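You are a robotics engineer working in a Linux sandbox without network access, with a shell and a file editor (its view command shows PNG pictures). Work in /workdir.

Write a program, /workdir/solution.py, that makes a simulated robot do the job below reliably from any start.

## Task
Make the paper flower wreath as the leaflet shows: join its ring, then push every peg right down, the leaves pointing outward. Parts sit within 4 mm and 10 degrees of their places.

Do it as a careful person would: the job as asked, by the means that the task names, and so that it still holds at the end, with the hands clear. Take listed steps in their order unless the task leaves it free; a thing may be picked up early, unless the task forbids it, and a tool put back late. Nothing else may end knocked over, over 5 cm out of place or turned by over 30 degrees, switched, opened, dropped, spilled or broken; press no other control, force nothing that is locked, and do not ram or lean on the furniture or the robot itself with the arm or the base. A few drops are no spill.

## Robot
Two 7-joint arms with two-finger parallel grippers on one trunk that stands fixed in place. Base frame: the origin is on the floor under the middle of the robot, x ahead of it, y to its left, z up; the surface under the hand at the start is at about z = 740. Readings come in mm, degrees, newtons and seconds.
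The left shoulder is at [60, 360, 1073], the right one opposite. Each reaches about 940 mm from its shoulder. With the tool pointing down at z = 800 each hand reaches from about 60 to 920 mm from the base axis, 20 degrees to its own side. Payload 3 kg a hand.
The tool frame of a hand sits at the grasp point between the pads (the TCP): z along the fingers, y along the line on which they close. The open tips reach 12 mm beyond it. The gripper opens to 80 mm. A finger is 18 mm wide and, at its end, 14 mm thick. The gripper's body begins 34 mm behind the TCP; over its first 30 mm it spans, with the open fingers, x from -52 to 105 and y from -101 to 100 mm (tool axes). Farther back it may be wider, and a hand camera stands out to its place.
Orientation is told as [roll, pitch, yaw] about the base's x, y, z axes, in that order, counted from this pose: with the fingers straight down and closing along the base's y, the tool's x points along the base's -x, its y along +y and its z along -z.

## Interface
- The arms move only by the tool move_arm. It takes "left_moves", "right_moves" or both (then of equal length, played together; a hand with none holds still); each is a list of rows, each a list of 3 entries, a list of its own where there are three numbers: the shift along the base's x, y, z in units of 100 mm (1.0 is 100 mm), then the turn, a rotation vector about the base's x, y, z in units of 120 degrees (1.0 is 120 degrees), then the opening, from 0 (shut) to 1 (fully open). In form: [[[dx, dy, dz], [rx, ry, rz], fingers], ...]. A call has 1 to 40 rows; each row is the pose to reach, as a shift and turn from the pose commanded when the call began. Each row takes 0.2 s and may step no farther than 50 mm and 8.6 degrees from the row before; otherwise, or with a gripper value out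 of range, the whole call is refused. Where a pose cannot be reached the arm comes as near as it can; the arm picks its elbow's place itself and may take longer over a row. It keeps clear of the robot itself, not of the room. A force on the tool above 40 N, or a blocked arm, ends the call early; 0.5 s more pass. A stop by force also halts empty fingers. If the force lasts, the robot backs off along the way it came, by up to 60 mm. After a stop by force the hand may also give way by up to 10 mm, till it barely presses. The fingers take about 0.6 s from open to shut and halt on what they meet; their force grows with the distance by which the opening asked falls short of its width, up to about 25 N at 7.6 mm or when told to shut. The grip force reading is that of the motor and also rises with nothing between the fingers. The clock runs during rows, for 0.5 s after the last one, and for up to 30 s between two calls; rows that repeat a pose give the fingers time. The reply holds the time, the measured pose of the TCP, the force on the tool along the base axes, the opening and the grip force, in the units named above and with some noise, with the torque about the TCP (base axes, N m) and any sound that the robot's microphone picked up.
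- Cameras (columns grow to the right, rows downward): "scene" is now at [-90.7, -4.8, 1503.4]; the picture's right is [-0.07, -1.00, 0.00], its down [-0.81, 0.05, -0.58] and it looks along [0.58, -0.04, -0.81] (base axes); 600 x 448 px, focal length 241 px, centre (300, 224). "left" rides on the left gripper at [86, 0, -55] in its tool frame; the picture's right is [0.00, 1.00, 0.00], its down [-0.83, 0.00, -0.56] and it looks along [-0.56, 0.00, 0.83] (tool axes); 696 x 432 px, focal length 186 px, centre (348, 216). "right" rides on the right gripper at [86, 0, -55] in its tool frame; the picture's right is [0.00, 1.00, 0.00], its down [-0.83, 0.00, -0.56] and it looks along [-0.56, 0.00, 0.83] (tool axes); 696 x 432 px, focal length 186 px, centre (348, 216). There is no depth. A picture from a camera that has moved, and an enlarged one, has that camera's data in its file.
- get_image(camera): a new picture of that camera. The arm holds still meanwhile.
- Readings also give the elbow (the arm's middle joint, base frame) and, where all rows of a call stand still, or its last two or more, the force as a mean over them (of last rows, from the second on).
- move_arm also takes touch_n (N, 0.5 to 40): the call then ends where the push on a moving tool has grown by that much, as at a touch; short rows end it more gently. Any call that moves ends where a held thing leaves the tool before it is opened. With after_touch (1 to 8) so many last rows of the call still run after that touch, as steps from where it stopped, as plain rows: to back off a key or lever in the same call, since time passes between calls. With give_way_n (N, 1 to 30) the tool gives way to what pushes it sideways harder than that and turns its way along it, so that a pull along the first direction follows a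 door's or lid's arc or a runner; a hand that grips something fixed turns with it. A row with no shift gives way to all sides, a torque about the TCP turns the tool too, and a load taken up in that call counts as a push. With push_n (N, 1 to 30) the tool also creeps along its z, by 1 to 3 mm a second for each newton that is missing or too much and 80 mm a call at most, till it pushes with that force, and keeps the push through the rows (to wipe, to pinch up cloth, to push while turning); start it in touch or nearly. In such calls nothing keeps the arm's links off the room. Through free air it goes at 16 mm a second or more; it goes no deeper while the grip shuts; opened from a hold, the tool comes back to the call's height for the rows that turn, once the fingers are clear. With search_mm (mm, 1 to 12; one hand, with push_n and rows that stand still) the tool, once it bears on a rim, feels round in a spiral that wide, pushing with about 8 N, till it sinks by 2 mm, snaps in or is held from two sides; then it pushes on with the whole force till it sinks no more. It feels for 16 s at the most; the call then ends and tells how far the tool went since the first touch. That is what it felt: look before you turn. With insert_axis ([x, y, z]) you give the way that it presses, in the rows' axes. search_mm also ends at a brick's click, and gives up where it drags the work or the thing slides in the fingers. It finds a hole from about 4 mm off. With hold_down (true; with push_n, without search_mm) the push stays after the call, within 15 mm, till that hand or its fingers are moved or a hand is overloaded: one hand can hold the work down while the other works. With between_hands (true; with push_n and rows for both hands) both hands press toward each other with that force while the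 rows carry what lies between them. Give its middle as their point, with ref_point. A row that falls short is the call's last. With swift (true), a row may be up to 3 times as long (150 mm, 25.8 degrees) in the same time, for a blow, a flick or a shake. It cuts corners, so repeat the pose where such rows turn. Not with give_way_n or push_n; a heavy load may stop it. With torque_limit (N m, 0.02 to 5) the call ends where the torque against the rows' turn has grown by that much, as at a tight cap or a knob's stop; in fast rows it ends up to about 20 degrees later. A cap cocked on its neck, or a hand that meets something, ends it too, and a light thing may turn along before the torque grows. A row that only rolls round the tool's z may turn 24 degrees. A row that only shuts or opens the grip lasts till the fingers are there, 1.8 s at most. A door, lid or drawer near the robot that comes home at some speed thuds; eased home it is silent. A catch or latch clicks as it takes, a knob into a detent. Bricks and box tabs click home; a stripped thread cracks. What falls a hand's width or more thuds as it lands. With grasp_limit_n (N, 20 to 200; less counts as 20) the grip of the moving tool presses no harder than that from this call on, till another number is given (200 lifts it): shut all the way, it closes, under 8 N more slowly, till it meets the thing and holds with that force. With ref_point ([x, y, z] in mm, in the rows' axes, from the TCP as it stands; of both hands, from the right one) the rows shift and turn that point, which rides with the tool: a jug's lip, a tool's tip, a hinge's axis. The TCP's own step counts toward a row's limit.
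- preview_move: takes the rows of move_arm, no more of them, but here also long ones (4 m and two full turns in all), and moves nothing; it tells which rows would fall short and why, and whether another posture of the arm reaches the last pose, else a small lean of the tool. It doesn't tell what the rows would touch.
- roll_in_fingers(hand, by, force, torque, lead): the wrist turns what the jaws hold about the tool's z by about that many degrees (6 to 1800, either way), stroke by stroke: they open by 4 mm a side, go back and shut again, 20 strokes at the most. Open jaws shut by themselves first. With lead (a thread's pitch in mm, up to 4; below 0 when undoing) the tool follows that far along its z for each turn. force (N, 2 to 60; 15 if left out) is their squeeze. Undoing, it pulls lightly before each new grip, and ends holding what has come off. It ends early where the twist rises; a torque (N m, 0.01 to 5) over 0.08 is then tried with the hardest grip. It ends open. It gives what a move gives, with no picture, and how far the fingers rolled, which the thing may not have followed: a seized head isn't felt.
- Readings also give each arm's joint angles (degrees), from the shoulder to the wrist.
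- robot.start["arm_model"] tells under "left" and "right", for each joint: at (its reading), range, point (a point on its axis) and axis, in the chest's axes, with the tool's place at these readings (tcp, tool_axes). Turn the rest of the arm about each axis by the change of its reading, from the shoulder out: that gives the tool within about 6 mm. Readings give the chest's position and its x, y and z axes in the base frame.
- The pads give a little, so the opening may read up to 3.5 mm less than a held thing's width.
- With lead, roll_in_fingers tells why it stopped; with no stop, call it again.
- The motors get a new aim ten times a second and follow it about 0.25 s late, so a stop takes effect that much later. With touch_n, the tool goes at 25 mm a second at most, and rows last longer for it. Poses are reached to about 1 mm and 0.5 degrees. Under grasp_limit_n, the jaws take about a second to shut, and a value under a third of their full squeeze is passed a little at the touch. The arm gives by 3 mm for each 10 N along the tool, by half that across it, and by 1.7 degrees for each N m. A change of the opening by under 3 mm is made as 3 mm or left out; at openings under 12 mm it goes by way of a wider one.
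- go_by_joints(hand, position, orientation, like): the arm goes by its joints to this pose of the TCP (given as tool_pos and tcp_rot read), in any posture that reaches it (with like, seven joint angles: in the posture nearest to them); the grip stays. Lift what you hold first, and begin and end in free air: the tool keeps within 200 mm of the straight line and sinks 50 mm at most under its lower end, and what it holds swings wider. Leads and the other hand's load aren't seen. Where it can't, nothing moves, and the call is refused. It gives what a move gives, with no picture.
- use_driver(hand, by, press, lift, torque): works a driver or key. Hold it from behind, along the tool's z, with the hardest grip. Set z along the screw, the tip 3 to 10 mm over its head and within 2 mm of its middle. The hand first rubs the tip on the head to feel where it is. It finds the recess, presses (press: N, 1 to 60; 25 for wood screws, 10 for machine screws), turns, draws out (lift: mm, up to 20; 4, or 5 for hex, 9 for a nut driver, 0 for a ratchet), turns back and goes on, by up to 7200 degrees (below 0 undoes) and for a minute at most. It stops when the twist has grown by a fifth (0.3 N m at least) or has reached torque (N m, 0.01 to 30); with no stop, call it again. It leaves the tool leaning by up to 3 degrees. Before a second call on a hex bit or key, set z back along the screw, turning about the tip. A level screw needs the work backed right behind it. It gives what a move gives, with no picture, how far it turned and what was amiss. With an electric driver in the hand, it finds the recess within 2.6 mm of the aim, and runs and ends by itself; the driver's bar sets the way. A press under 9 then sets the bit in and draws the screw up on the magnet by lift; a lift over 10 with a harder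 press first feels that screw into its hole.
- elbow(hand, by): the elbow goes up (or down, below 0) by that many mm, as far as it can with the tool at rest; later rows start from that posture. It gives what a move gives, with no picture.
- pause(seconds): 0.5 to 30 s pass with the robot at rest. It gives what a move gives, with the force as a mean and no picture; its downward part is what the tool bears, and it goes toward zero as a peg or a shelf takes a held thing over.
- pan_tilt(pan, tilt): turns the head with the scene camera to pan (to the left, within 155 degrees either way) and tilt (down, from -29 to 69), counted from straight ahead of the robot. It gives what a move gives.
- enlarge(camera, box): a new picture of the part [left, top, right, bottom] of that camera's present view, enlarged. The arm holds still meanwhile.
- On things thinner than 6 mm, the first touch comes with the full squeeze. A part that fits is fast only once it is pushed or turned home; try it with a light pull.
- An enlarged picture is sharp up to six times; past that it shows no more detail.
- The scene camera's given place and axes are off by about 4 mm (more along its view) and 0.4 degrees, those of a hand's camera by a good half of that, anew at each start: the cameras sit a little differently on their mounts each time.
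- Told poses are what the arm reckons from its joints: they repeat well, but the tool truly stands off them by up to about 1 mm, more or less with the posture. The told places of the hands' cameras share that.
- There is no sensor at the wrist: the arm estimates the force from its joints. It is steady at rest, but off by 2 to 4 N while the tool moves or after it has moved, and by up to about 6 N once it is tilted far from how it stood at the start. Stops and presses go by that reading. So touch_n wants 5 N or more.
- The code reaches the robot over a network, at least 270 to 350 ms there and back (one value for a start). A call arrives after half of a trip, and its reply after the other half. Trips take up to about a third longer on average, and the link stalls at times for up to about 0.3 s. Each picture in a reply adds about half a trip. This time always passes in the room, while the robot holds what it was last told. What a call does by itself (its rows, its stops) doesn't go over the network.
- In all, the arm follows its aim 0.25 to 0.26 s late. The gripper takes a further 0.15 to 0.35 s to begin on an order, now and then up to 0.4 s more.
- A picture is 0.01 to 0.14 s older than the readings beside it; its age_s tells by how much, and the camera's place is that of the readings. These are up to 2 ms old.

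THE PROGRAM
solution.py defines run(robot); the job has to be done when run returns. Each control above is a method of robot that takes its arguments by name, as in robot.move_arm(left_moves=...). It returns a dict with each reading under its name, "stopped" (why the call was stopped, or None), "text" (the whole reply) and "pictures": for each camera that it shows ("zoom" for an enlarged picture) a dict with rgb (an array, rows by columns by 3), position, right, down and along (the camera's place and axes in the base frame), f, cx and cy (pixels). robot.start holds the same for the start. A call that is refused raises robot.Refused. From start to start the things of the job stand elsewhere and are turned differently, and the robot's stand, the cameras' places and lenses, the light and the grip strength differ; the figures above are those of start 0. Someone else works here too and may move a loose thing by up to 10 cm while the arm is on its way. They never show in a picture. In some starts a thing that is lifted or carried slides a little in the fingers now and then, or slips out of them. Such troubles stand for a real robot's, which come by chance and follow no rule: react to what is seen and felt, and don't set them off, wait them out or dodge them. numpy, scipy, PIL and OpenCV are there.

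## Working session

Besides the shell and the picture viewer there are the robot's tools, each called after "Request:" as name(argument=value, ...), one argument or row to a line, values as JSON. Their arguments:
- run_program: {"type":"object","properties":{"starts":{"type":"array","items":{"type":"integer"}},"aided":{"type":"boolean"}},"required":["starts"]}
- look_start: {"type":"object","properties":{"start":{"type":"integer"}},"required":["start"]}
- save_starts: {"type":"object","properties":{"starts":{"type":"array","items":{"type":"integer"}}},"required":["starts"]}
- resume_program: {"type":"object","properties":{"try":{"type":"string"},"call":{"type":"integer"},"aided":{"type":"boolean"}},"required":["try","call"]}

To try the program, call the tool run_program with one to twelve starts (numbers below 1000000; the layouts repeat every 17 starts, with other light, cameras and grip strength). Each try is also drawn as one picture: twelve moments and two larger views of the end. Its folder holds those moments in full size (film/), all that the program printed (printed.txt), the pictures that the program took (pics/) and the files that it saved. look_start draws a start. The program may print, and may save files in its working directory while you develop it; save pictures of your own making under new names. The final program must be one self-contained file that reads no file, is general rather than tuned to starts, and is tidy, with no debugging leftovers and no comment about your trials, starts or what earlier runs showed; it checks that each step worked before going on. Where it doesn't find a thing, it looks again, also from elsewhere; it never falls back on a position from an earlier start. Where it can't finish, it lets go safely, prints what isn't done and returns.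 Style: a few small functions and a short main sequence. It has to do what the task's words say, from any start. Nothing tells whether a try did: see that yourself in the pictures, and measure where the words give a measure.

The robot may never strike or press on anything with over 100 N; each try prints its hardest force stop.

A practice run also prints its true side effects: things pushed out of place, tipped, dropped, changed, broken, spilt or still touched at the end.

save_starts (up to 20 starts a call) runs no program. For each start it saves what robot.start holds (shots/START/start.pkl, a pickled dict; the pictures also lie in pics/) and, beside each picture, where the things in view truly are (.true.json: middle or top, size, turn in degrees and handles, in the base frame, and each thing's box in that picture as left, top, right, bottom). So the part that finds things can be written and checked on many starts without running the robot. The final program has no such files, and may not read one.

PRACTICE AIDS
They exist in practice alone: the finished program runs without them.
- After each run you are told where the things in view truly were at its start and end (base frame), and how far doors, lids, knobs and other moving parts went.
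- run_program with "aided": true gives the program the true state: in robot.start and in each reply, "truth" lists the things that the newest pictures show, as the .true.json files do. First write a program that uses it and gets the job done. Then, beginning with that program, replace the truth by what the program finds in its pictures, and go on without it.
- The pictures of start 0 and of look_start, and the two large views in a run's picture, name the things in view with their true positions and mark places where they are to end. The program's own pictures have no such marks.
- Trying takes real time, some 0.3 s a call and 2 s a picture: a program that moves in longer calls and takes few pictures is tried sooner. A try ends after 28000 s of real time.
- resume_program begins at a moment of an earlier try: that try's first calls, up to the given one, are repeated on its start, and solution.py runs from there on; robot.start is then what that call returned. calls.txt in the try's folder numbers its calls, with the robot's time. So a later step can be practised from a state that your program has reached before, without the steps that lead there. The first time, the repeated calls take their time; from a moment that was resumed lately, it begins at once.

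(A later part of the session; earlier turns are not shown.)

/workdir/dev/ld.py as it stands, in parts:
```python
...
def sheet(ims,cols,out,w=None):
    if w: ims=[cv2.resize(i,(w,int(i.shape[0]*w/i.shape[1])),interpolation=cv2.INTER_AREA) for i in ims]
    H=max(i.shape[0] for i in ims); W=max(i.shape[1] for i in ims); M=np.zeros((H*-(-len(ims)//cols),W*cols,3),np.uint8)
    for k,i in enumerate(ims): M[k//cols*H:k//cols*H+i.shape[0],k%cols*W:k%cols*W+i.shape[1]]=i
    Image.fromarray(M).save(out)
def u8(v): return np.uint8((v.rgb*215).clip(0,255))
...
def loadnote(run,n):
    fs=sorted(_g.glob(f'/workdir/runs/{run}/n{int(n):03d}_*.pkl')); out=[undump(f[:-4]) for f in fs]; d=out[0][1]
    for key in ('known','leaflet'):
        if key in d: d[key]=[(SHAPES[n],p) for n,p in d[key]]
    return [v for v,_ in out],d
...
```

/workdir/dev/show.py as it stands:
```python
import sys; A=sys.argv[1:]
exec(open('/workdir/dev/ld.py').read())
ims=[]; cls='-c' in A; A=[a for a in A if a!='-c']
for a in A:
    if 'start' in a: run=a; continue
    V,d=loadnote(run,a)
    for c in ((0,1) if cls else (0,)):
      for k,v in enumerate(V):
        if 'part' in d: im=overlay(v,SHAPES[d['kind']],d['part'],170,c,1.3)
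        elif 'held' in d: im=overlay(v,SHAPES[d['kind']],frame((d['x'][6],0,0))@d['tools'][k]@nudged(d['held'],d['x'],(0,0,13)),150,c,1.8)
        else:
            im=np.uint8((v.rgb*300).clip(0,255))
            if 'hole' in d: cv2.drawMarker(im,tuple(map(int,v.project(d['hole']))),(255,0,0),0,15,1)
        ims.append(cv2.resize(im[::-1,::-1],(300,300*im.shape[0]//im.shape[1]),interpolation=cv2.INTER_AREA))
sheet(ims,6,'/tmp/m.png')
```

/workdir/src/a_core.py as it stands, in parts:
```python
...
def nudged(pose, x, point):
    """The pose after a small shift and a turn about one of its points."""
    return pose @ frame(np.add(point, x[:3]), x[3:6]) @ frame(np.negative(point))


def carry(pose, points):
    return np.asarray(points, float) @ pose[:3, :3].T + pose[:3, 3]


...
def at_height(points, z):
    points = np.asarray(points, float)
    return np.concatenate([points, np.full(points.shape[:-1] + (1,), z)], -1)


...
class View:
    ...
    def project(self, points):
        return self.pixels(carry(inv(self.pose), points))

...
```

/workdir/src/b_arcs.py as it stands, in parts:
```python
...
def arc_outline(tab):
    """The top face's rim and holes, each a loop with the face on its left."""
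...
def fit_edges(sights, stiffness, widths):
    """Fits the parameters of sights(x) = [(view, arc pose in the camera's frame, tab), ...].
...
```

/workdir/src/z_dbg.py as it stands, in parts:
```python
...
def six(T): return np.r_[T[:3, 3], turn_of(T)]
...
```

View /workdir/runs/020_start0/film.png

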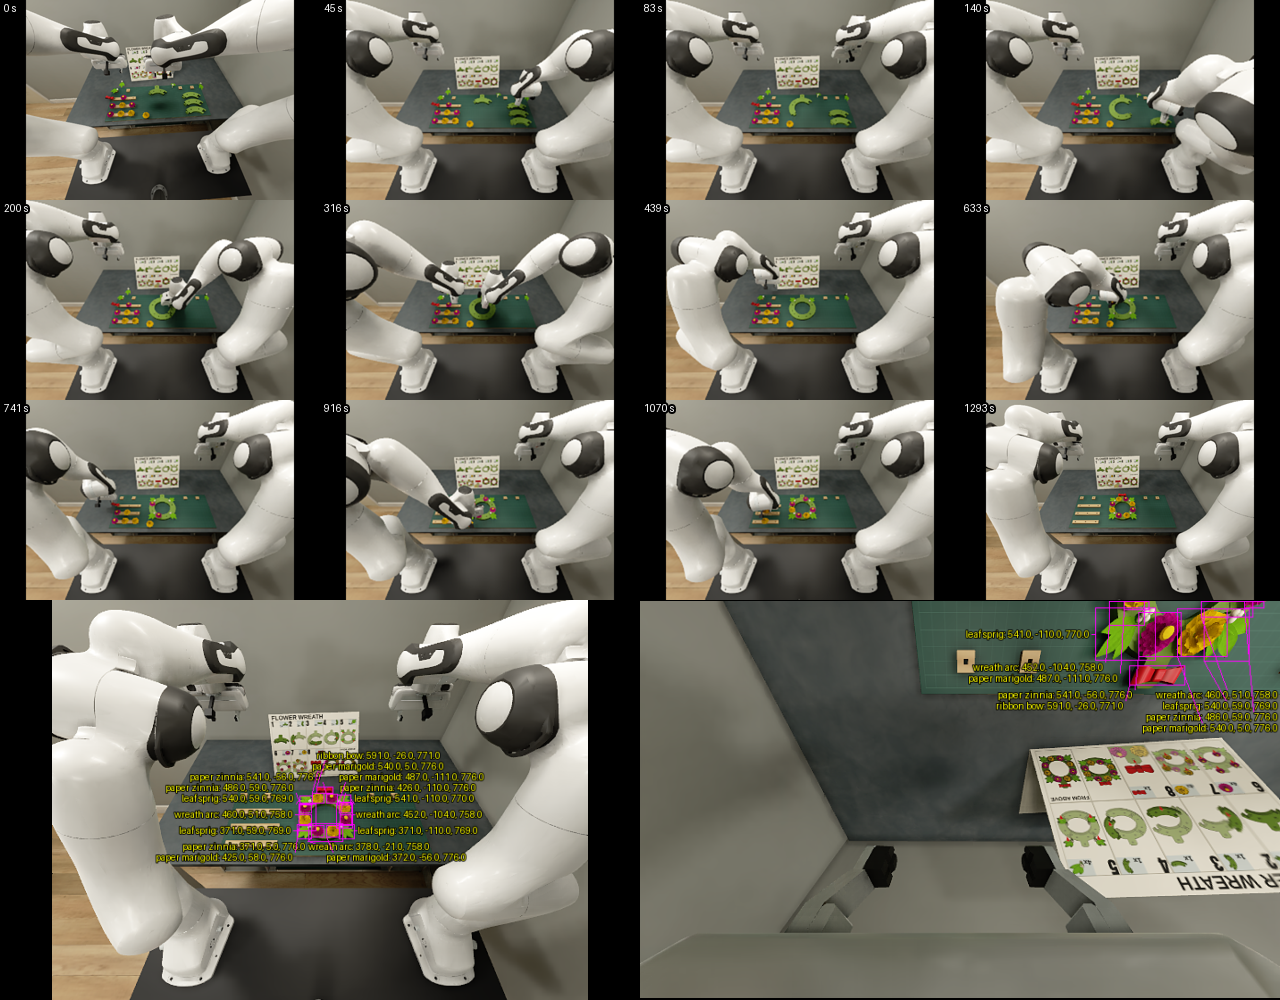

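```bash
cd /workdir; cat > dev/show3.py <<'EOF'
import sys; A=sys.argv[1:]
exec(open('/workdir/dev/ld.py').read())
ims=[]
for a in A:
    if 'start' in a: run=a; continue
    V,d=loadnote(run,a); v=V[0]; im=np.ascontiguousarray(u8(v))
    for k,T in enumerate(d.get('arcs',())):
        for l in arc_outline(False): cv2.polylines(im,[np.int32(v.project(carry(T,at_height(l,0))).clip(-3000,3000)*16)],True,[(255,0,0),(0,0,255)][k%2],1,cv2.LINE_AA,4)
    ims.append(im)
sheet(ims,3,'/tmp/m.png',w=500)
EOF
python3 dev/show3.py 020_start3 16 17 23 31 35 41; grep -n "SETBACK" -B4 runs/020_start0/log.txt runs/020_start2/log.txt -h | grep -v survey | cut -c1-220 | head -60
```

```text
33-33 c147 grasp 3.95 [ 600.29 -174.16  778.62  -25.11    8.5    15.68] [-0.  0. 29. -0. -0.  0.] 14
34-34 c151 gap 14.4 18.3 [-0.4  -0.36  0.31 -0.45 -0.2  -0.24]
35-35 c160 held sprig 505.46 [-0.56 -0.43 -2.98 -0.43  0.45  0.37 -0.49]
36-36 c161 preview right hand would fall short: row 7, 8, 9 (row 7: joint 7 at its end (1 is at the shoulder); short by 2.0 mm and 58.0 degrees; another posture of the arm reaches the last pose)
37:37 c161 SETBACK no way to put the sprig in as it is held None
--
40-40 c203 part right sprig 1434.48 [ 634.49 -127.99  740.56   -4.94   -1.45  112.57] 4.36
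41-41 c204 grasp 4.25 [ 632.38 -127.33  769.47  112.63   -1.3    -4.16] [ 0. -0. 29.  0. -0. -0.] 14
42-42 c208 gap 14.3 16.8 [-0.06 -0.18 -0.32 -0.14  0.3  -0.07]
43:43 c210 SETBACK the right hand did not get to [457. 125. 855.] stopped in row 11 (right hand): the held thing left the tool; the commanded pose is now the measured one
--
46-46 c223 grasp 3.86 [504.12 -59.53 777.11 -68.41  -8.7   -6.04] [  0.   0.  29.   0.  -0. 180.] 14
47-47 c228 gap 14.5 17.4 [-0.19 -0.5   0.74  0.05  0.21  0.08]
48-48 c238 held sprig 379.61 [ 1.26  0.38  2.54 -0.22  0.2  -0.22  1.51]
49-49 c239 preview left hand would fall short: row 7, 8, 9 (row 7: joint 7 at its end (1 is at the shoulder); short by 1.0 mm and 28.0 degrees; another posture of the arm reaches the last pose)
50:50 c239 SETBACK no way to put the sprig in as it is held None
--
77-77 c357 grasp 3.62 [ 602.64 -257.49  777.88   74.81  -10.39    0.62] [ 0. -0. 29. -0. -0. -0.] 14
78-78 c361 gap 14.3 17.3 [ 0.01 -0.07  0.49 -0.24  0.11 -0.09]
79-79 c370 held sprig 534.97 [-0.93  0.3  -1.52  0.03  0.89  4.84 -1.39]
80-80 c371 preview right hand would fall short: row 7, 8, 9 (row 7: joint 7 at its end (1 is at the shoulder); short by 1.0 mm and 47.0 degrees; another posture of the arm reaches the last pose)
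81:81 c371 SETBACK no way to put the sprig in as it is held None
--
206-206 c927 tap [-1.7  0. ] 6.61 [-1.59  0.62] [0.1, 0.0, 1.4]
207-207 c928 home 10.8 [-3.0, -1.0, 21.4]
208-208 c937 part left marigold 2072.02 [489.25  48.06 753.82   0.     0.     0.  ] 0.0
209-209 c937 check [-4.47  2.67 -0.53  0.    0.   71.04]
210:210 c937 SETBACK the marigold does not sit right None
212:212 c940 SETBACK no loose marigold is in sight None
214:214 c942 SETBACK no loose marigold is in sight None
216:216 c956 SETBACK no loose marigold is in sight None
218:218 c968 SETBACK no loose marigold is in sight None
220:220 c980 SETBACK no loose marigold is in sight None
222:222 c992 SETBACK no loose marigold is in sight None
224:224 c1005 SETBACK no loose marigold is in sight None
```

View /tmp/m.png

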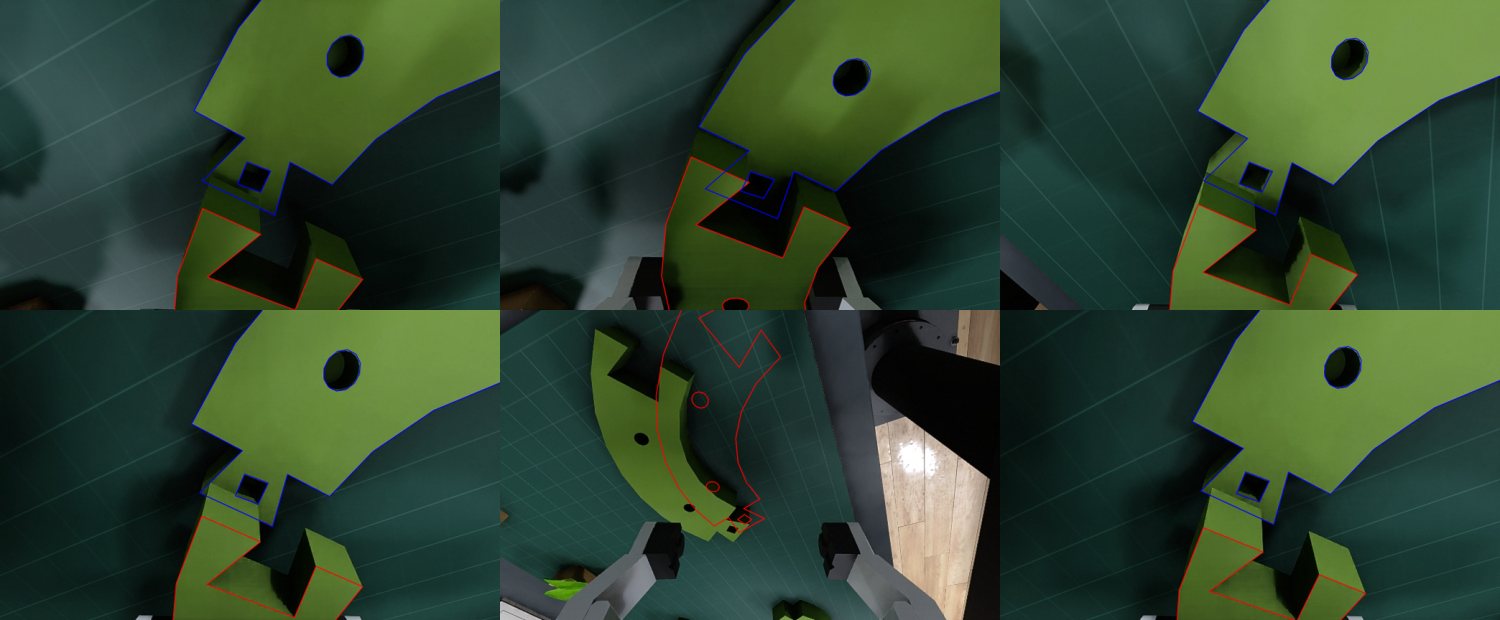

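```bash
cd /workdir; cat > dev/spy.py <<'EOF'
import sys,re
run,a,b=sys.argv[1],int(sys.argv[2]),int(sys.argv[3])
for l in open(f'/workdir/runs/{run}/spy.txt'):
    n=int(l.split()[0])
    if a<=n<=b and 'enlarge' not in l:
        l=re.sub(r'(-?\d+)\.\d+',r'\1',l) if len(sys.argv)<5 else l
        print(re.sub(r"[,'()]",'',l).replace('move_arm ','').strip()[:230])
EOF
python3 dev/spy.py 020_start0 144 163; echo; python3 dev/spy.py 020_start2 204 212;  grep -n "elbow\|go_by" runs/020_start0/spy.txt | cut -c1-20 | tr '\n' ' '
```

```text
145 230 r 4 [711 -235 850] [-0 0 29] [-1 0 0] 79 0 [307 -308 1280] [12 36 -1 101 1 43 -20]
147 preview_move None r 6 None None None None None None [] every row is in reach
148 237 r 16 [610 -179 849] [0 17 -24] [-2 -1 1] 33 0 [279 -293 1305] [18 30 -3 109 17 56 29]
149 238 r 2 [611 -179 816] [0 17 -24] [-1 -1 -0] 33 0 [292 -289 1291] [18 34 -3 109 17 52 28]
150 241 r 7 [600 -174 777] [1 17 -24] [-1 -0 0] 33 0 [304 -284 1276] [18 37 -2 111 19 47 27]
151 243 r 1 [600 -174 778] [1 17 -24] [-1 -0 0] 14 18 [302 -284 1277] [18 37 -2 111 19 47 27]
152 244 r 3 [599 -174 798] [1 17 -24] [-0 -0 0] 14 18 [294 -287 1287] [18 34 -2 111 18 48 27]
153 247 r 9 [456 -25 855] [14 0 -0] [-0 -0 0] 14 18 [194 -269 1356] [28 15 13 139 27 19 15]
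154 250 l 12 [454 164 905] [0 -0 -90] [1 1 -0] 79 0 [126 323 1390] [1 -1 25 149 1 33 -65]
156 254 r 12 [455 -25 854] [0 -15 89] [-2 -1 -1] 14 18 [210 -292 1354] [11 17 28 140 15 16 -67]
158 258 r 12 [456 -25 854] [-14 0 179] [-1 -0 -0] 14 18 [235 -327 1346] [-8 21 44 140 -7 16 -141]
160 262 l 12 [690 360 1078] [0 0 0] [0 0 -1] 79 0 [217 371 1358] [-9 15 10 98 -3 68 2]
161 preview_move None r 9 None None None None None None [] right hand would fall short: row 7 8 9 row 7: joint 7 at its end 1 is at the shoulder; short by 2 mm and 58 degrees; another posture of the arm reaches the last pose
162 263 r 1 [456 -25 854] [-14 0 -179] [-0 -0 -0] 14 18 [237 -328 1346] [-8 21 44 140 -7 17 -141]
163 preview_move None r 8 None None None None None None [] right hand would fall short: row 7 8 row 7: joint 2 7 at its end 1 is at the shoulder; short by 8 mm and 83 degrees; another posture of the arm reaches the last pose

204 preview_move None r 7 None None None None None None [] every row is in reach
205 315 r 19 [629 -127 850] [-3 2 112] [-0 1 -1] 34 0 [264 -276 1312] [22 28 0 116 -5 33 -86]
206 316 r 3 [629 -125 809] [-3 2 112] [-0 2 -2] 34 0 [282 -264 1293] [24 33 -1 115 -4 29 -86]
207 319 r 7 [632 -127 769] [-3 3 112] [-0 0 -1] 34 0 [300 -256 1268] [24 39 -2 113 -5 26 -86]
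208 321 r 1 [632 -127 769] [-3 3 112] [-0 0 -1] 14 16 [300 -256 1268] [24 39 -2 113 -5 26 -86]
209 322 r 3 [632 -127 788] [-3 3 112] [-1 0 -2] 14 16 [292 -260 1279] [24 36 -1 113 -5 27 -86]
210 325 r 20 [496 -33 852] [-0 -5 70] [-0 -0 -2] 0 16 [201 -249 1346] [38 19 -1 132 6 25 -39] stopped in row 11 right hand: the held thing left the tool; the commanded pose is now the measured one
211 327 r 1 [496 -33 852] [-0 -5 70] [-1 0 -2] 9 0 [202 -250 1346] [38 19 -1 132 6 25 -39]
212 329 r 4 [494 -37 897] [-0 -5 70] [-0 1 -1] 9 0 [179 -270 1363] [38 12 -2 132 5 30 -38]
90:90 elbow 140.1 (' 92:92 go_by_joints 1 100:100 elbow 162.6  102:102 go_by_joints 192:192 elbow 317.2  234:234 elbow 383.8  324:324 elbow 541.3  465:465 elbow 768.6  467:467 go_by_joints 506:506 elbow 838.1  612:612 elbow 1017.2 657:657 elbow 1090.4 703:703 elbow 1164.6 742:742 elbow 1222.4 
```

```bash
cd /workdir; python3 dev/spy.py 020_start0 84 104 | cut -c1-200; echo;  python3 dev/spy.py 020_start0 228 237| cut -c1-200; echo; python3 dev/spy.py 020_start0 260 330 | grep " l " | cut -c1-150 | grep -v preview | awk 'NR%2==0'
```

```text
86 131 r 13 [545 -25 849] [0 0 67] [-1 1 2] 52 0 [249 -263 1321] [22 26 13 119 -10 36 -26]
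87 132 r 1 [546 -24 833] [0 -0 67] [-1 -0 2] 52 0 [258 -260 1312] [22 28 12 118 -10 34 -26]
89 138 r 11 [336 -312 849] [-0 -0 67] [-0 -0 1] 52 0 [-19 -132 1291] [129 48 -96 171 77 49 -106]
90 elbow 140 r 0 [338 -313 850] [-0 -0 67] [-0 0 1] 52 0 [32 -243 1377] [142 24 -115 174 54 27 -93] right hand out of reach approached as far as the arm can: row 1
91 141 r 3 [335 -312 959] [-0 -0 67] [-1 -0 1] 52 0 [-105 -160 1272] [144 60 -126 170 50 66 -94]
92 go_by_joints 146 r 0 [335 -313 958] [-0 -0 66] [-3 0 0] 52 0 [-96 -325 1358] [-4 -43 17 174 16 49 -68]
93 148 r 3 [337 -312 850] [-0 -0 66] [-0 -0 1] 52 0 [28 -233 1372] [-40 -25 68 173 57 28 -94]
94 149 r 1 [337 -312 833] [-0 -0 67] [-0 0 1] 52 0 [63 -252 1380] [-45 -18 72 173 55 21 -95]
96 152 r 3 [331 -349 792] [0 0 67] [-0 -0 1] 52 0 [157 -293 1377] [-116 -8 136 171 60 6 -107]
97 154 r 5 [331 -349 767] [0 -0 67] [-1 0 0] 52 0 [179 -234 1348] [-116 -20 140 164 88 13 -130]
98 156 r 1 [331 -350 767] [0 -0 67] [-1 0 0] 45 25 [179 -234 1348] [-116 -20 140 164 89 13 -130]
99 160 r 15 [435 -107 850] [0 -0 -22] [-0 0 0] 45 24 [15 -99 1264] [-63 -50 102 141 69 53 11]
100 elbow 162 r 0 [435 -107 850] [0 -0 -22] [-0 -0 -1] 45 25 [131 -235 1365] [-94 -14 132 146 23 26 40] right hand out of reach approached as far as the arm can: row 1
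101 164 r 3 [435 -107 960] [0 -0 -22] [-1 -0 1] 45 25 [130 -382 1391] [-89 12 123 144 -15 43 68]
102 go_by_joints 168 r 0 [435 -107 960] [0 -0 -22] [-1 0 0] 45 24 [94 -333 1397] [30 -7 4 145 0 42 57]
103 170 r 3 [435 -107 849] [0 -0 -22] [-2 -0 -0] 45 25 [171 -290 1372] [29 9 5 147 -2 24 58]
104 171 r 3 [436 -107 793] [0 -0 -22] [-2 0 1] 45 25 [212 -265 1345] [30 19 3 145 -5 16 60]

228 368 l 3 [676 305 807] [0 -11 -3] [1 -2 -0] 34 0 [300 352 1294] [0 33 4 120 -9 16 8]
229 371 l 7 [684 305 767] [0 -11 -4] [1 -0 -0] 34 0 [323 351 1266] [1 39 3 116 -10 13 8]
230 373 l 1 [684 305 767] [0 -11 -4] [1 0 -0] 14 18 [323 351 1266] [1 39 3 116 -10 13 8]
231 374 l 3 [684 306 787] [0 -11 -4] [0 -1 -2] 14 18 [314 353 1278] [0 36 4 117 -9 15 8]
232 379 l 20 [484 118 853] [7 -7 -103] [1 -0 -1] 14 18 [214 343 1360] [-13 15 38 145 -15 14 -65]
233 382 l 10 [456 -26 854] [14 -0 -179] [1 0 -0] 14 18 [282 346 1311] [-14 33 52 132 -35 22 -116]
234 elbow 383 l 0 [456 -25 854] [14 -0 -179] [0 0 -1] 14 18 [237 288 1338] [8 22 33 134 -2 18 -140] left hand out of reach approached as far as the arm can: row 1
235 387 r 12 [456 -214 904] [-0 0 90] [-0 -0 0] 79 0 [116 -336 1394] [15 -4 5 152 0 32 -70]
237 390 l 12 [456 -24 855] [0 -14 -90] [1 -2 -0] 14 17 [212 258 1344] [26 20 17 133 17 19 -64]

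264 435 l 11 [635 449 850] [-0 0 0] [0 -0 -1] 79 0 [273 342 1320] [13 27 -22 120 17 37 -20]
268 439 l 3 [635 268 849] [-0 0 0] [-0 0 -1] 79 0 [259 286 1321] [27 26 -18 120 14 36 0]
272 448 l 2 [573 329 823] [2 -1 -79] [0 0 0] 33 0 [243 327 1341] [15 20 -10 136 12 22 -84]
274 453 l 1 [574 328 782] [2 -2 -79] [2 1 -1] 14 18 [272 325 1319] [12 26 -7 134 14 17 -88]
276 459 l 17 [455 -25 855] [15 -0 -179] [1 1 -0] 14 18 [219 266 1342] [20 20 23 134 12 18 -150]
281 470 l 12 [455 -25 854] [-14 0 -0] [1 0 -1] 14 17 [176 219 1344] [55 19 -10 132 37 23 12]
288 479 l 3 [389 40 850] [0 -2 -45] [1 0 0] 14 18 [142 255 1371] [61 10 -16 147 7 22 -7]
290 481 l 1 [390 41 800] [0 -2 -46] [2 2 -0] 14 18 [166 219 1348] [58 18 -12 146 13 15 -12]
292 485 l 5 [390 39 784] [0 -2 -46] [0 3 14] 14 18 [175 210 1338] [56 21 -10 145 14 12 -13]
294 488 l 3 [388 42 824] [0 -2 -46] [0 -1 -1] 22 0 [154 237 1361] [59 14 -14 147 10 18 -9]
298 493 l 4 [367 63 849] [0 0 -29] [2 1 -2] 79 0 [133 272 1379] [61 6 -17 151 4 23 11]
302 501 l 12 [690 359 1080] [-0 -0 -0] [1 -0 -2] 79 0 [217 313 1355] [35 18 -40 99 12 68 -8]
326 545 l 12 [690 359 1080] [-0 0 -0] [1 1 -0] 79 0 [217 312 1355] [35 18 -40 99 12 68 -8]
```

```bash
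cd /workdir; grep -E "held|hole|tap|home|check|seat|ring|ends" runs/020_start2/log.txt | cut -c1-130 | sed 's/  */ /g' | tail -n +8 | awk '{$2="";print}' | head -120
```

```text
16  ends [-0.07 -0.27 0.52]
20  ends [238.58 186.59 1.54] [ -2.73 -262.45 1.7 ]
21  tap 0 53 80 [-11.37 9.95 25.09] [-0.25 0.2 -0.05]
22  tap 1 66 70 [ 0.05 0.3 15.33] [-0.35 0.27 -0.01]
24  ends [-3.53 0.01 11.5 ] [-1. 0.22 14.93]
25  tap 0 45 81 [-8.4 8.59 26.66] [-0.07 0.98 -0.01]
26  tap 1 67 64 [ 0.28 -0.19 15.62] [-0.24 0.97 -0.03]
28  ends [-2.93 -1.16 9.63] [-1.37 0.84 20.58]
29  tap 0 54 79 [-8.73 9.46 25.6 ] [-0.07 0.09 0.16]
30  tap 1 67 66 [ 0.15 -0.03 15.29] [-0.02 0.12 0.14]
32  ends [-0.73 -0.52 10.13] [-0.4 0.11 20.98]
33  tap 0 74 65 [ 1.28 0.19 19.99] [-0.5 -0.43 0.25]
34  tap 1 81 74 [ 0.06 0.28 15.62] [-0.42 -0.36 0.24]
36  ends [ 0.8 -0.18 0.02] [0.48 0.14 0.37]
38  ring [-0.06 0.74 0.24 0.2 0.06 -0.96]
43  SETBACK the right hand did not get to [457. 125. 855.] stopped in row 11 (right hand): the held thing left the tool; the c
48  held sprig 379.61 [ 1.26 0.38 2.54 -0.22 0.2 -0.22 1.51]
50  SETBACK no way to put the sprig in as it is held None
57  held sprig 458.07 [-1.54 1.69 1.33 0.44 0.27 3.36 1.53]
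58  seat 0 1.36 [524.04 187.69 785.87 40.56 -0.15 -0.44]
59  hole 0.48 [-0.8 1.9 0. ]
60  tap [0 0] 4.98 [-0.4 -0.42] [-1.3, 1.2, 3.6]
61  home 14.19 [-4.4, 0.8, 15.0]
63  check [ 1.61 -2.73 0.08 -3.28 -1.93 4.06]
68  held sprig 601.33 [-0.2 -0.06 -1.25 -0.61 1.07 -8.55 -1.63]
69  seat 2 2.34 [391.59 65.55 784.47 232.58 -1.22 0.03]
70  hole 0.48 [ 0. -1.6 0. ]
71  tap [0 0] 7.27 [-0.06 0.22] [0.1, 1.6, 1.5]
72  home 14.97 [-1.0, -1.5, 9.3]
74  check [ 0.07 0.41 2.49 -0.4 1.51 -1.32]
79  held sprig 534.97 [-0.93 0.3 -1.52 0.03 0.89 4.84 -1.39]
81  SETBACK no way to put the sprig in as it is held None
87  held sprig 496.23 [ 0.02 -0.52 -1.32 -0.24 -0.27 -9. -1.05]
88  seat 3 2.14 [518.97 61.2 784.43 143.23 0.36 0.04]
89  hole 0.42 [ 1.2 -0.7 0. ]
90  tap [0 0] 6.03 [0.55 0.29] [0.1, 0.4, 0.2]
91  home 14.34 [-4.2, -1.8, 9.0]
93  check [ 1.3 4.35 1.37 3.67 1.27 -0.98]
98  held sprig 419.48 [-1.09 -0.39 1.33 0.54 0.33 -0.6 1.45]
99  seat 1 4.23 [394.31 189.9 782.49 -45.03 0.52 -0.21]
100  hole 0.48 [-0.4 1.9 0. ]
101  tap [0 0] 0.29 [ 0.96 -0.74] [-1.2, 2.3, 17.7]
102  tap [1.7 0. ] 0.49 [ 2.52 -0.27] [-2.9, 1.9, 18.0]
103  tap [0.85 1.47] 0.49 [0.59 0.83] [-3.8, 2.2, 17.7]
104  tap [-0.85 1.47] 0.49 [-0.84 1.4 ] [-3.4, 2.5, 20.8]
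105  tap [-1.7 0. ] 0.39 [-1.37 -0.74] [-2.8, 1.2, 18.0]
106  tap [-0.85 -1.47] 6.49 [-1.27 -1.44] [-0.4, -1.2, 1.0]
107  home 13.39 [-3.9, 2.2, 18.6]
109  check [ 1.57 0.26 0.87 -0.83 1.93 -0.09]
114  held zinnia 605.75 [-0.86 0.27 -0.96 -0.5 -0.02 -0. -1.44]
115  seat 2 0.64 [372.19 158.32 788.11 248.76 -0.2 -0.57]
116  hole 0.45 [ 0. -1.4 0. ]
117  tap [0 0] 6.72 [-0.5 -0.02] [-1.2, 1.5, -1.4]
118  home 14.92 [-3.8, -3.7, 8.2]
122  check [ -0.66 -0.88 -0.52 -0. -0. -158.96]
127  held zinnia 633.1 [-0.16 -0.09 -0.78 0.64 -0.19 0. -1.36]
129  seat 1 0.51 [488.23 208.81 788.87 174.06 -0.38 -0.63]
130  hole 0.46 [0. 2. 0.]
131  tap [0 0] 6.87 [ 0.09 -0.09] [1.8, 0.9, 0.3]
132  home 14.87 [-1.6, -2.0, 8.5]
134  check [ -0.19 -0.6 -0.17 0. 0. -68.96]
139  held zinnia 587.91 [ 0.91 -1.45 1.34 1.25 0.65 0. 1.45]
140  seat 0 1.24 [ 541.64 93.9 786.42 -110.94 0.97 0.68]
141  hole 0.46 [0.7 0.1 0. ]
142  tap [0 0] 6.6 [-0.08 -0.15] [-0.1, -1.5, 1.8]
143  home 13.11 [-4.8, 2.8, 15.3]
145  check [ 2.03 1.08 -1.53 0. 0. 21.04]
150  held zinnia 597.77 [ 0.07 -1.1 2.44 0.01 -0.68 0. 1.73]
151  seat 3 3.39 [ 426.34 44.11 784.43 -170.99 -0.84 10.18]
152  hole 0.41 [ 0.8 -1.7 0. ]
153  tap [0 0] 6.13 [0.1 0.22] [-0.7, -0.2, 1.9]
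154  home 13.13 [-3.7, 4.5, 20.1]
156  check [ -1.44 -0.18 -1.41 0. 0. 111.04]
161  held marigold 850.18 [-1.39 0.98 0.94 5.4 0.99 0. 1.46]
162  seat 2 2.17 [374.25 96.24 786.71 -71.34 -1.42 5.19]
163  hole 0.45 [-0.4 -0.4 0. ]
164  tap [0 0] 6.01 [ 0.07 -0.3 ] [-0.4, -0.6, 1.5]
165  home 13.51 [-1.8, 3.1, 17.9]
167  check [ -0.36 -0.36 -0.39 0. 0. 161.04]
172  held marigold 732.49 [ 0.14 -0.18 1.35 -1.06 -0.64 -0. 1.52]
174  seat 1 1.81 [ 428.8 210.6 785.33 -176.04 -1.11 -0.82]
175  hole 0.44 [-1.6 0.8 0. ]
176  tap [0 0] 6.52 [-0.62 0.12] [0.6, -0.5, 0.4]
177  home 13.42 [-4.1, 1.3, 20.5]
179  check [ 1.06 -0.12 -0.57 -0. -0. -108.96]
184  held marigold 724.8 [-0.29 -1.28 0.72 0.51 -1.3 -0. 1.43]
185  seat 0 1.27 [541.24 156.71 786.37 -55.64 -0.42 1.26]
186  hole 0.46 [1.3 2.2 0. ]
187  tap [0 0] 6.56 [-0.14 0.57] [0.8, 0.3, 1.6]
188  home 13.66 [-4.7, 1.6, 17.1]
190  check [ 0.63 0.7 -0.52 0. 0. -18.96]
195  held marigold 909.0 [ 3.96 -0.3 4.75 -7.38 -43.56 0. 1.45]
196  seat 3 15.35 [488.19 54.11 784.5 78.86 -34.29 2.68]
197  hole 0.44 [ 1.6 -0.7 0. ]
198  tap [0 0] 6.79 [0.29 0.03] [1.6, 0.8, 2.1]
199  home 10.18 [-5.1, 0.8, 23.5]
200  tap [1.7 0. ] 6.49 [1.59 0.43] [0.9, 0.4, 1.0]
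201  home 10.1 [-5.7, 1.3, 22.8]
202  tap [0.85 1.47] 6.69 [0.64 1.14] [1.4, -2.0, 2.3]
203  home 10.3 [-6.1, 1.9, 28.4]
204  tap [-0.85 1.47] 6.93 [-0.88 2.07] [1.9, -1.0, 1.3]
205  home 10.32 [-2.4, -0.3, 22.1]
206  tap [-1.7 0. ] 6.61 [-1.59 0.62] [0.1, 0.0, 1.4]
207  home 10.8 [-3.0, -1.0, 21.4]
209  check [-4.47 2.67 -0.53 0. 0. 71.04]
```

```bash
cd /workdir; cat > /tmp/t4.py <<'EOF'
exec(open('/workdir/dev/ld.py').read())
import time
def fit_ring(views, ring):
    def moved(x): 
        shift = nudged(ring[0], (*x[:2], x[3], 0, 0, x[2]), (0,0,0)) @ inv(ring[0]); return [shift @ arc for arc in ring]
    x,count=fit_edges(lambda x:[(v,inv(v.pose)@arc,k==0) for k,arc in enumerate(moved(x)) for v in views],[.01,.01,.01,.3],(6,3,1.5,.8))
    return moved(x),count,x
for run in ('020_start0','020_start2'):
    L=[l.split() for l in open(f'/workdir/runs/{run}/log.txt')]
    for l in L:
        if l[2]=='check':
            V,d=loadnote(run,int(l[0])-1); ring=[p for s,p in d['known'][:4]]; t=time.time()
            r,c,x=fit_ring(V,ring); print(run[-1],l[0],d['kind'],c,x,six(r[0])[[0,1,2,5]],round(time.time()-t,1))
EOF
python3 /tmp/t4.py
```

```text
0 50 sprig 522 [ 0.47 -0.36  0.21 -0.21] [456.63 -25.56 768.58   0.04] 0.1
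0 62 sprig 524 [ 0.51  0.5   0.18 -2.88] [455.68 -24.51 765.91   0.02] 0.1
0 73 sprig 565 [-0.24  0.08 -0.07 -2.87] [454.72 -24.43 765.92  -0.23] 0.1
0 84 sprig 481 [ 0.28 -0.4   0.06  0.12] [456.34 -25.51 768.92  -0.1 ] 0.1
0 95 zinnia 445 [ 0.03 -0.02  0.19 -2.37] [455.39 -24.13 766.42   0.03] 0.1
0 106 zinnia 569 [ 0.29 -0.37  0.15 -3.16] [455.46 -25.18 765.64  -0.01] 0.1
0 117 zinnia 509 [ 0.73 -0.7   0.44 -3.17] [456.39 -25.11 765.62   0.28] 0.1
0 128 zinnia 576 [-0.19 -0.35  0.23  0.01] [456.48 -25.86 768.81   0.07] 0.1
0 139 marigold 404 [ 1.01  0.22  0.25 -2.51] [455.67 -24.49 766.29   0.09] 0.1
0 150 marigold 383 [ 0.11  0.09  0.39 -2.92] [455.68 -25.52 765.87   0.23] 0.1
0 161 marigold 442 [ 0.48 -0.31  0.34 -2.88] [456.34 -24.72 765.91   0.18] 0.1
0 172 marigold 332 [-0.92 -1.23  0.62 -0.17] [456.34 -26.83 768.62   0.46] 0.1
0 183 bow 153 [ 0.28 -1.01  0.45 -3.  ] [456.14 -25.82 765.79   0.29] 0.1
2 63 sprig 222 [ 0.46  0.47 -0.89 -1.58] [456.32 127.71 766.06  -1.93] 0.1
2 74 sprig 439 [ 1.16 -0.32 -0.28  0.05] [457.01 125.31 767.7   -1.32] 0.1
2 93 sprig 376 [ 1.28  0.98  0.39 -0.06] [458.35 125.9  767.59  -0.65] 0.1
2 109 sprig 247 [-0.74  0.49  0.31 -1.61] [455.92 127.35 766.03  -0.73] 0.1
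2 122 zinnia 366 [ 0.64  1.27  0.44 -0.16] [457.32 126.7  767.49  -0.61] 0.1
2 134 zinnia 374 [ 0.87 -0.67  0.45 -0.17] [457.51 126.76 767.47  -0.59] 0.1
2 145 zinnia 225 [ 1.26 -0.06  0.43 -0.72] [458.61 127.46 766.93  -0.62] 0.1
2 156 zinnia 198 [ 0.63  0.74  0.34 -0.52] [458.8  126.57 767.12  -0.7 ] 0.1
2 167 marigold 308 [-0.2   1.16  0.1  -0.52] [457.57 126.6  767.12  -0.94] 0.1
2 179 marigold 229 [ 1.07  0.99  0.28 -1.49] [457.24 127.22 766.16  -0.76] 0.1
2 190 marigold 199 [ 0.55 -0.18  0.53 -1.46] [458.   128.26 766.18  -0.51] 0.1
2 209 marigold 104 [-3.33  2.29  0.82 -1.36] [455.76 130.1  766.29  -0.22] 0.2
```

```bash
cd /workdir; cut -c1-170 runs/020_start6/log.txt | sed 's/  */ /g' | sed -n 1,48p
```

```text
1 c14 cal left 813 [654.52 -24.98 767.93 0. 0.12 -0.08] [-0.47 -1.7 -3.23 -0.1 -0.27 -0.08]
2 c23 cal right 738 [654.55 -24.66 767.67 0.17 -0. 0.1 ] [ 2.09 -1.28 -2.49 -0.03 0.07 0.02]
3 c27 survey 3 spr[775. 311.] spr[ 784. -184.] spr[760. 119.] spr[ 802. -346.] zin[490. 323.] zin[505. -58.] zin[598. 332.] zin[676. 254.] mar[604. 257.] mar[526. 257.] m
4 c34 part right zinnia 1703.43 [510.27 -60.19 749.02 0. 0. 0. ] 0.0
5 c35 grasp 0.01 [510.27 -60.19 782.02 0. 0. -0. ] [ 0. 0. 33. 0. -0. 0.] 46
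6 c39 gap 0.0 11.4 [-0.03 -0.11 -5.38 0.2 -0.1 0.1 ]
7 c39 SETBACK the fingers missed the zinnia None
8 c45 survey 3 spr[775. 311.] spr[ 784. -184.] spr[760. 119.] spr[ 802. -346.] zin[490. 323.] zin[ 514. -106.] zin[673. 254.] zin[598. 332.] mar[604. 257.] mar[526. 257.]
9 c52 part right zinnia 1510.52 [ 525.95 -108.5 792.97 119.35 -133.42 -0.89] 178.86
10 c53 grasp 26.22 [ 525.39 -108.61 763.97 203.63 -0.23 1.12] [ -0. -0. 29. 155.88 90. -0. ] 46
11 c59 gap 45.9 22.2 [ 0.16 0.16 0.17 0.05 -0.38 -0.47]
12 c61 set_down [ 558.55 -183.66 767.67] [ 558.04 -183.43 776.5 150. -34.1 -43.15] 124.61
13 c71 survey 3 spr[775. 311.] spr[ 784. -184.] spr[760. 119.] spr[ 802. -346.] zin[490. 323.] zin[ 556. -184.] zin[598. 332.] zin[673. 254.] mar[604. 257.] mar[526. 257.
14 c78 part right marigold 2390.54 [ 621.22 -112. 749.4 0. 0. 0. ] 0.0
15 c79 grasp 0.01 [ 621.22 -112. 782.4 0. 0. -0. ] [ 0. 0. 33. 0. -0. 0.] 46
16 c83 gap 44.8 21.7 [ 0.22 0.1 -0.9 -0. -0.1 -0.3 ]
17 c85 preview right hand would fall short: row 8, 9, 10 (row 8: joint 7 at its end (1 is at the shoulder); short by 1.0 mm and 25.0 degrees; another posture of the arm r
18 c86 set_down [ 720.55 -189.66 767.67] [ 720.31 -189.62 782.9 15. 0.03 -0.1 ] 0.0
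19 c95 survey 3 spr[775. 311.] spr[ 787. -184.] spr[760. 119.] spr[ 802. -346.] zin[490. 323.] zin[ 556. -184.] zin[673. 254.] zin[598. 332.] mar[ 721. -187.] mar[604. 25
20 c102 part left marigold 2428.67 [533.01 74.97 749.59 0. 0. 0. ] 0.0
21 c103 grasp 0.01 [533.01 74.97 782.59 0. 0. -0. ] [ 0. 0. 33. 0. -0. 0.] 46
22 c107 gap 45.9 21.6 [ 0.01 -0.17 -0.11 -0.1 0. 0. ]
23 c109 set_down [753.55 182.34 767.67] [753.38 182.35 782.11 -90. -0. -0.1 ] 0.0
24 c118 survey 3 spr[775. 311.] spr[ 787. -184.] spr[763. 122.] spr[ 802. -346.] zin[490. 323.] zin[ 556. -184.] zin[598. 332.] zin[673. 254.] mar[ 721. -187.] mar[604. 2
25 c121 see_arc 163 [ 597.8 -314.84 767.21 0.07 -0.53 0.2 ]
26 c121 ends [-307.43 -288.62 1.09]
27 c127 tap 0 51 75 [-11.55 9.75 25.93] [-0.85 0.11 -0.31]
28 c133 tap 1 69 66 [-0.21 0.46 16.9 ] [-0.66 -0.04 -0.21]
29 c139 tap 2 76 67 [-0.28 -0.38 14.59] [-0.69 0.06 -0.18]
30 c145 see_arc 167 [652.62 -21.27 767.33 0.33 -0.32 88.27]
31 c145 ends [0.35 0.74 0.23]
32 c150 survey 2 spr[775. 311.] spr[ 787. -184.] spr[760. 122.] spr[ 802. -346.] zin[490. 323.] zin[ 556. -184.] zin[598. 332.] zin[673. 254.] mar[ 721. -187.] mar[604. 2
33 c153 see_arc 165 [ 522.56 -314.95 767.25 0.09 -0.45 0.23]
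34 c153 ends [-334.04 259.78 2.9 ]
35 c161 tap 0 53 75 [-9.85 9.42 26.18] [-0.45 0.5 -0.26]
36 c173 tap 1 68 56 [-0.04 -0.16 15.78] [-0.45 0.46 -0.28]
37 c179 see_arc 155 [651.94 -20.72 766.81 1.2 -0.2 178.26]
38 c179 ends [0.64 0.2 0.56]
39 c184 survey 1 spr[775. 311.] spr[ 787. -184.] spr[760. 119.] spr[ 802. -346.] zin[490. 323.] zin[ 556. -184.] zin[598. 332.] zin[673. 254.] mar[ 721. -187.] mar[526. 2
40 c187 see_arc 148 [654.75 -23.69 767.08 0.17 -0.14 -0.17]
41 c190 see_arc 169 [ 447.8 -315.01 767.19 0.21 -0.31 0.18]
42 c190 ends [238.74 190.63 -0.52] [ -2. -262.78 1.72]
43 c196 tap 0 36 80 [-10.82 8.7 26.71] [-0.15 0.08 -0.29]
44 c196 SETBACK lost sight of the joint None
45 c208 survey 1 spr[775. 311.] spr[ 787. -184.] spr[760. 119.] spr[ 802. -346.] zin[490. 323.] zin[ 556. -184.] zin[598. 329.] zin[673. 254.] mar[ 721. -187.] mar[604. 2
46 c211 see_arc 153 [654.76 -23.76 767.2 0.12 -0.14 -0.2 ]
47 c214 see_arc 165 [ 447.84 -315.41 767.52 0.16 -0.31 -0.06]
48 c214 ends [239.33 191.03 -0.13] [ -1.2 -262.87 1.67]
```

```bash
cd /workdir; python3 dev/spy.py 020_start6 28 42 x| cut -c1-260; python3 dev/show.py 020_start6 4 9; ls runs/020_start6/film
```

```text
28 preview_move None r 5 None None None None None None [] every row is in reach
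29 46.9 r 13 [511.7 51.2 849.6] [-0.1 0.2 30.1] [1.3 0.4 -1.4] 79.9 0.1 [256.1 -244.0 1306.9] [24 30 19 113 -15 39 22]
31 49.2 r 4 [504.4 -58.5 849.7] [0.2 0.0 30.1] [0.7 0.7 -1.7] 79.9 0.1 [231.0 -288.8 1341.9] [14 20 19 130 -12 31 12]
33 51.5 r 4 [601.2 -105.2 849.6] [0.0 0.0 30.3] [0.1 0.2 -0.1] 79.9 0.0 [274.0 -306.1 1313.9] [8 28 18 116 -14 37 4]
35 preview_move None r 5 None None None None None None [] every row is in reach
36 56.9 r 5 [510.6 -59.5 851.0] [0.0 -0.1 -0.2] [2.2 -0.7 -0.3] 59.9 0.1 [228.1 -282.1 1342.0] [18 20 15 129 -10 32 41]
37 58.3 r 2 [510.2 -60.6 821.9] [0.0 -0.1 -0.1] [1.2 0.4 0.0] 59.9 0.1 [244.0 -275.0 1329.0] [19 24 13 129 -12 28 42]
38 61.0 r 7 [510.4 -60.2 787.3] [-0.2 -0.1 -0.2] [1.9 0.8 0.3] 59.9 0.2 [263.0 -264.2 1310.0] [21 29 11 128 -14 25 44] stopped in row 7 right hand: the force on the tool changed by as much as was asked; the commanded pose now lies
39 62.8 r 1 [510.3 -60.3 787.4] [-0.2 -0.1 -0.1] [2.3 0.4 -1.0] 0.0 11.4 [263.0 -265.0 1310.0] [21 29 11 128 -14 25 43]
40 64.3 r 1 [510.3 -60.3 787.5] [-0.2 -0.1 -0.1] [2.3 0.3 -1.0] 10.0 0.0 [263.0 -265.0 1310.0] [21 29 11 128 -14 25 43]
41 66.1 r 4 [510.2 -60.3 831.8] [-0.2 -0.1 -0.1] [1.0 0.5 -0.5] 10.0 0.0 [237.9 -277.0 1334.0] [20 23 13 129 -11 30 42]
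42 69.0 r 10 [690.0 -359.8 1079.6] [0.0 0.4 0.3] [0.0 0.7 -0.6] 10.0 0.0 [217.0 -363.8 1359.2] [-4 14 4 98 -1 68 0]
00_0s.png
01_36s.png
02_58s.png
03_94s.png
04_135s.png
05_188s.png
06_233s.png
07_324s.png
08_445s.png
09_582s.png
10_649s.png
11_728s.png
```

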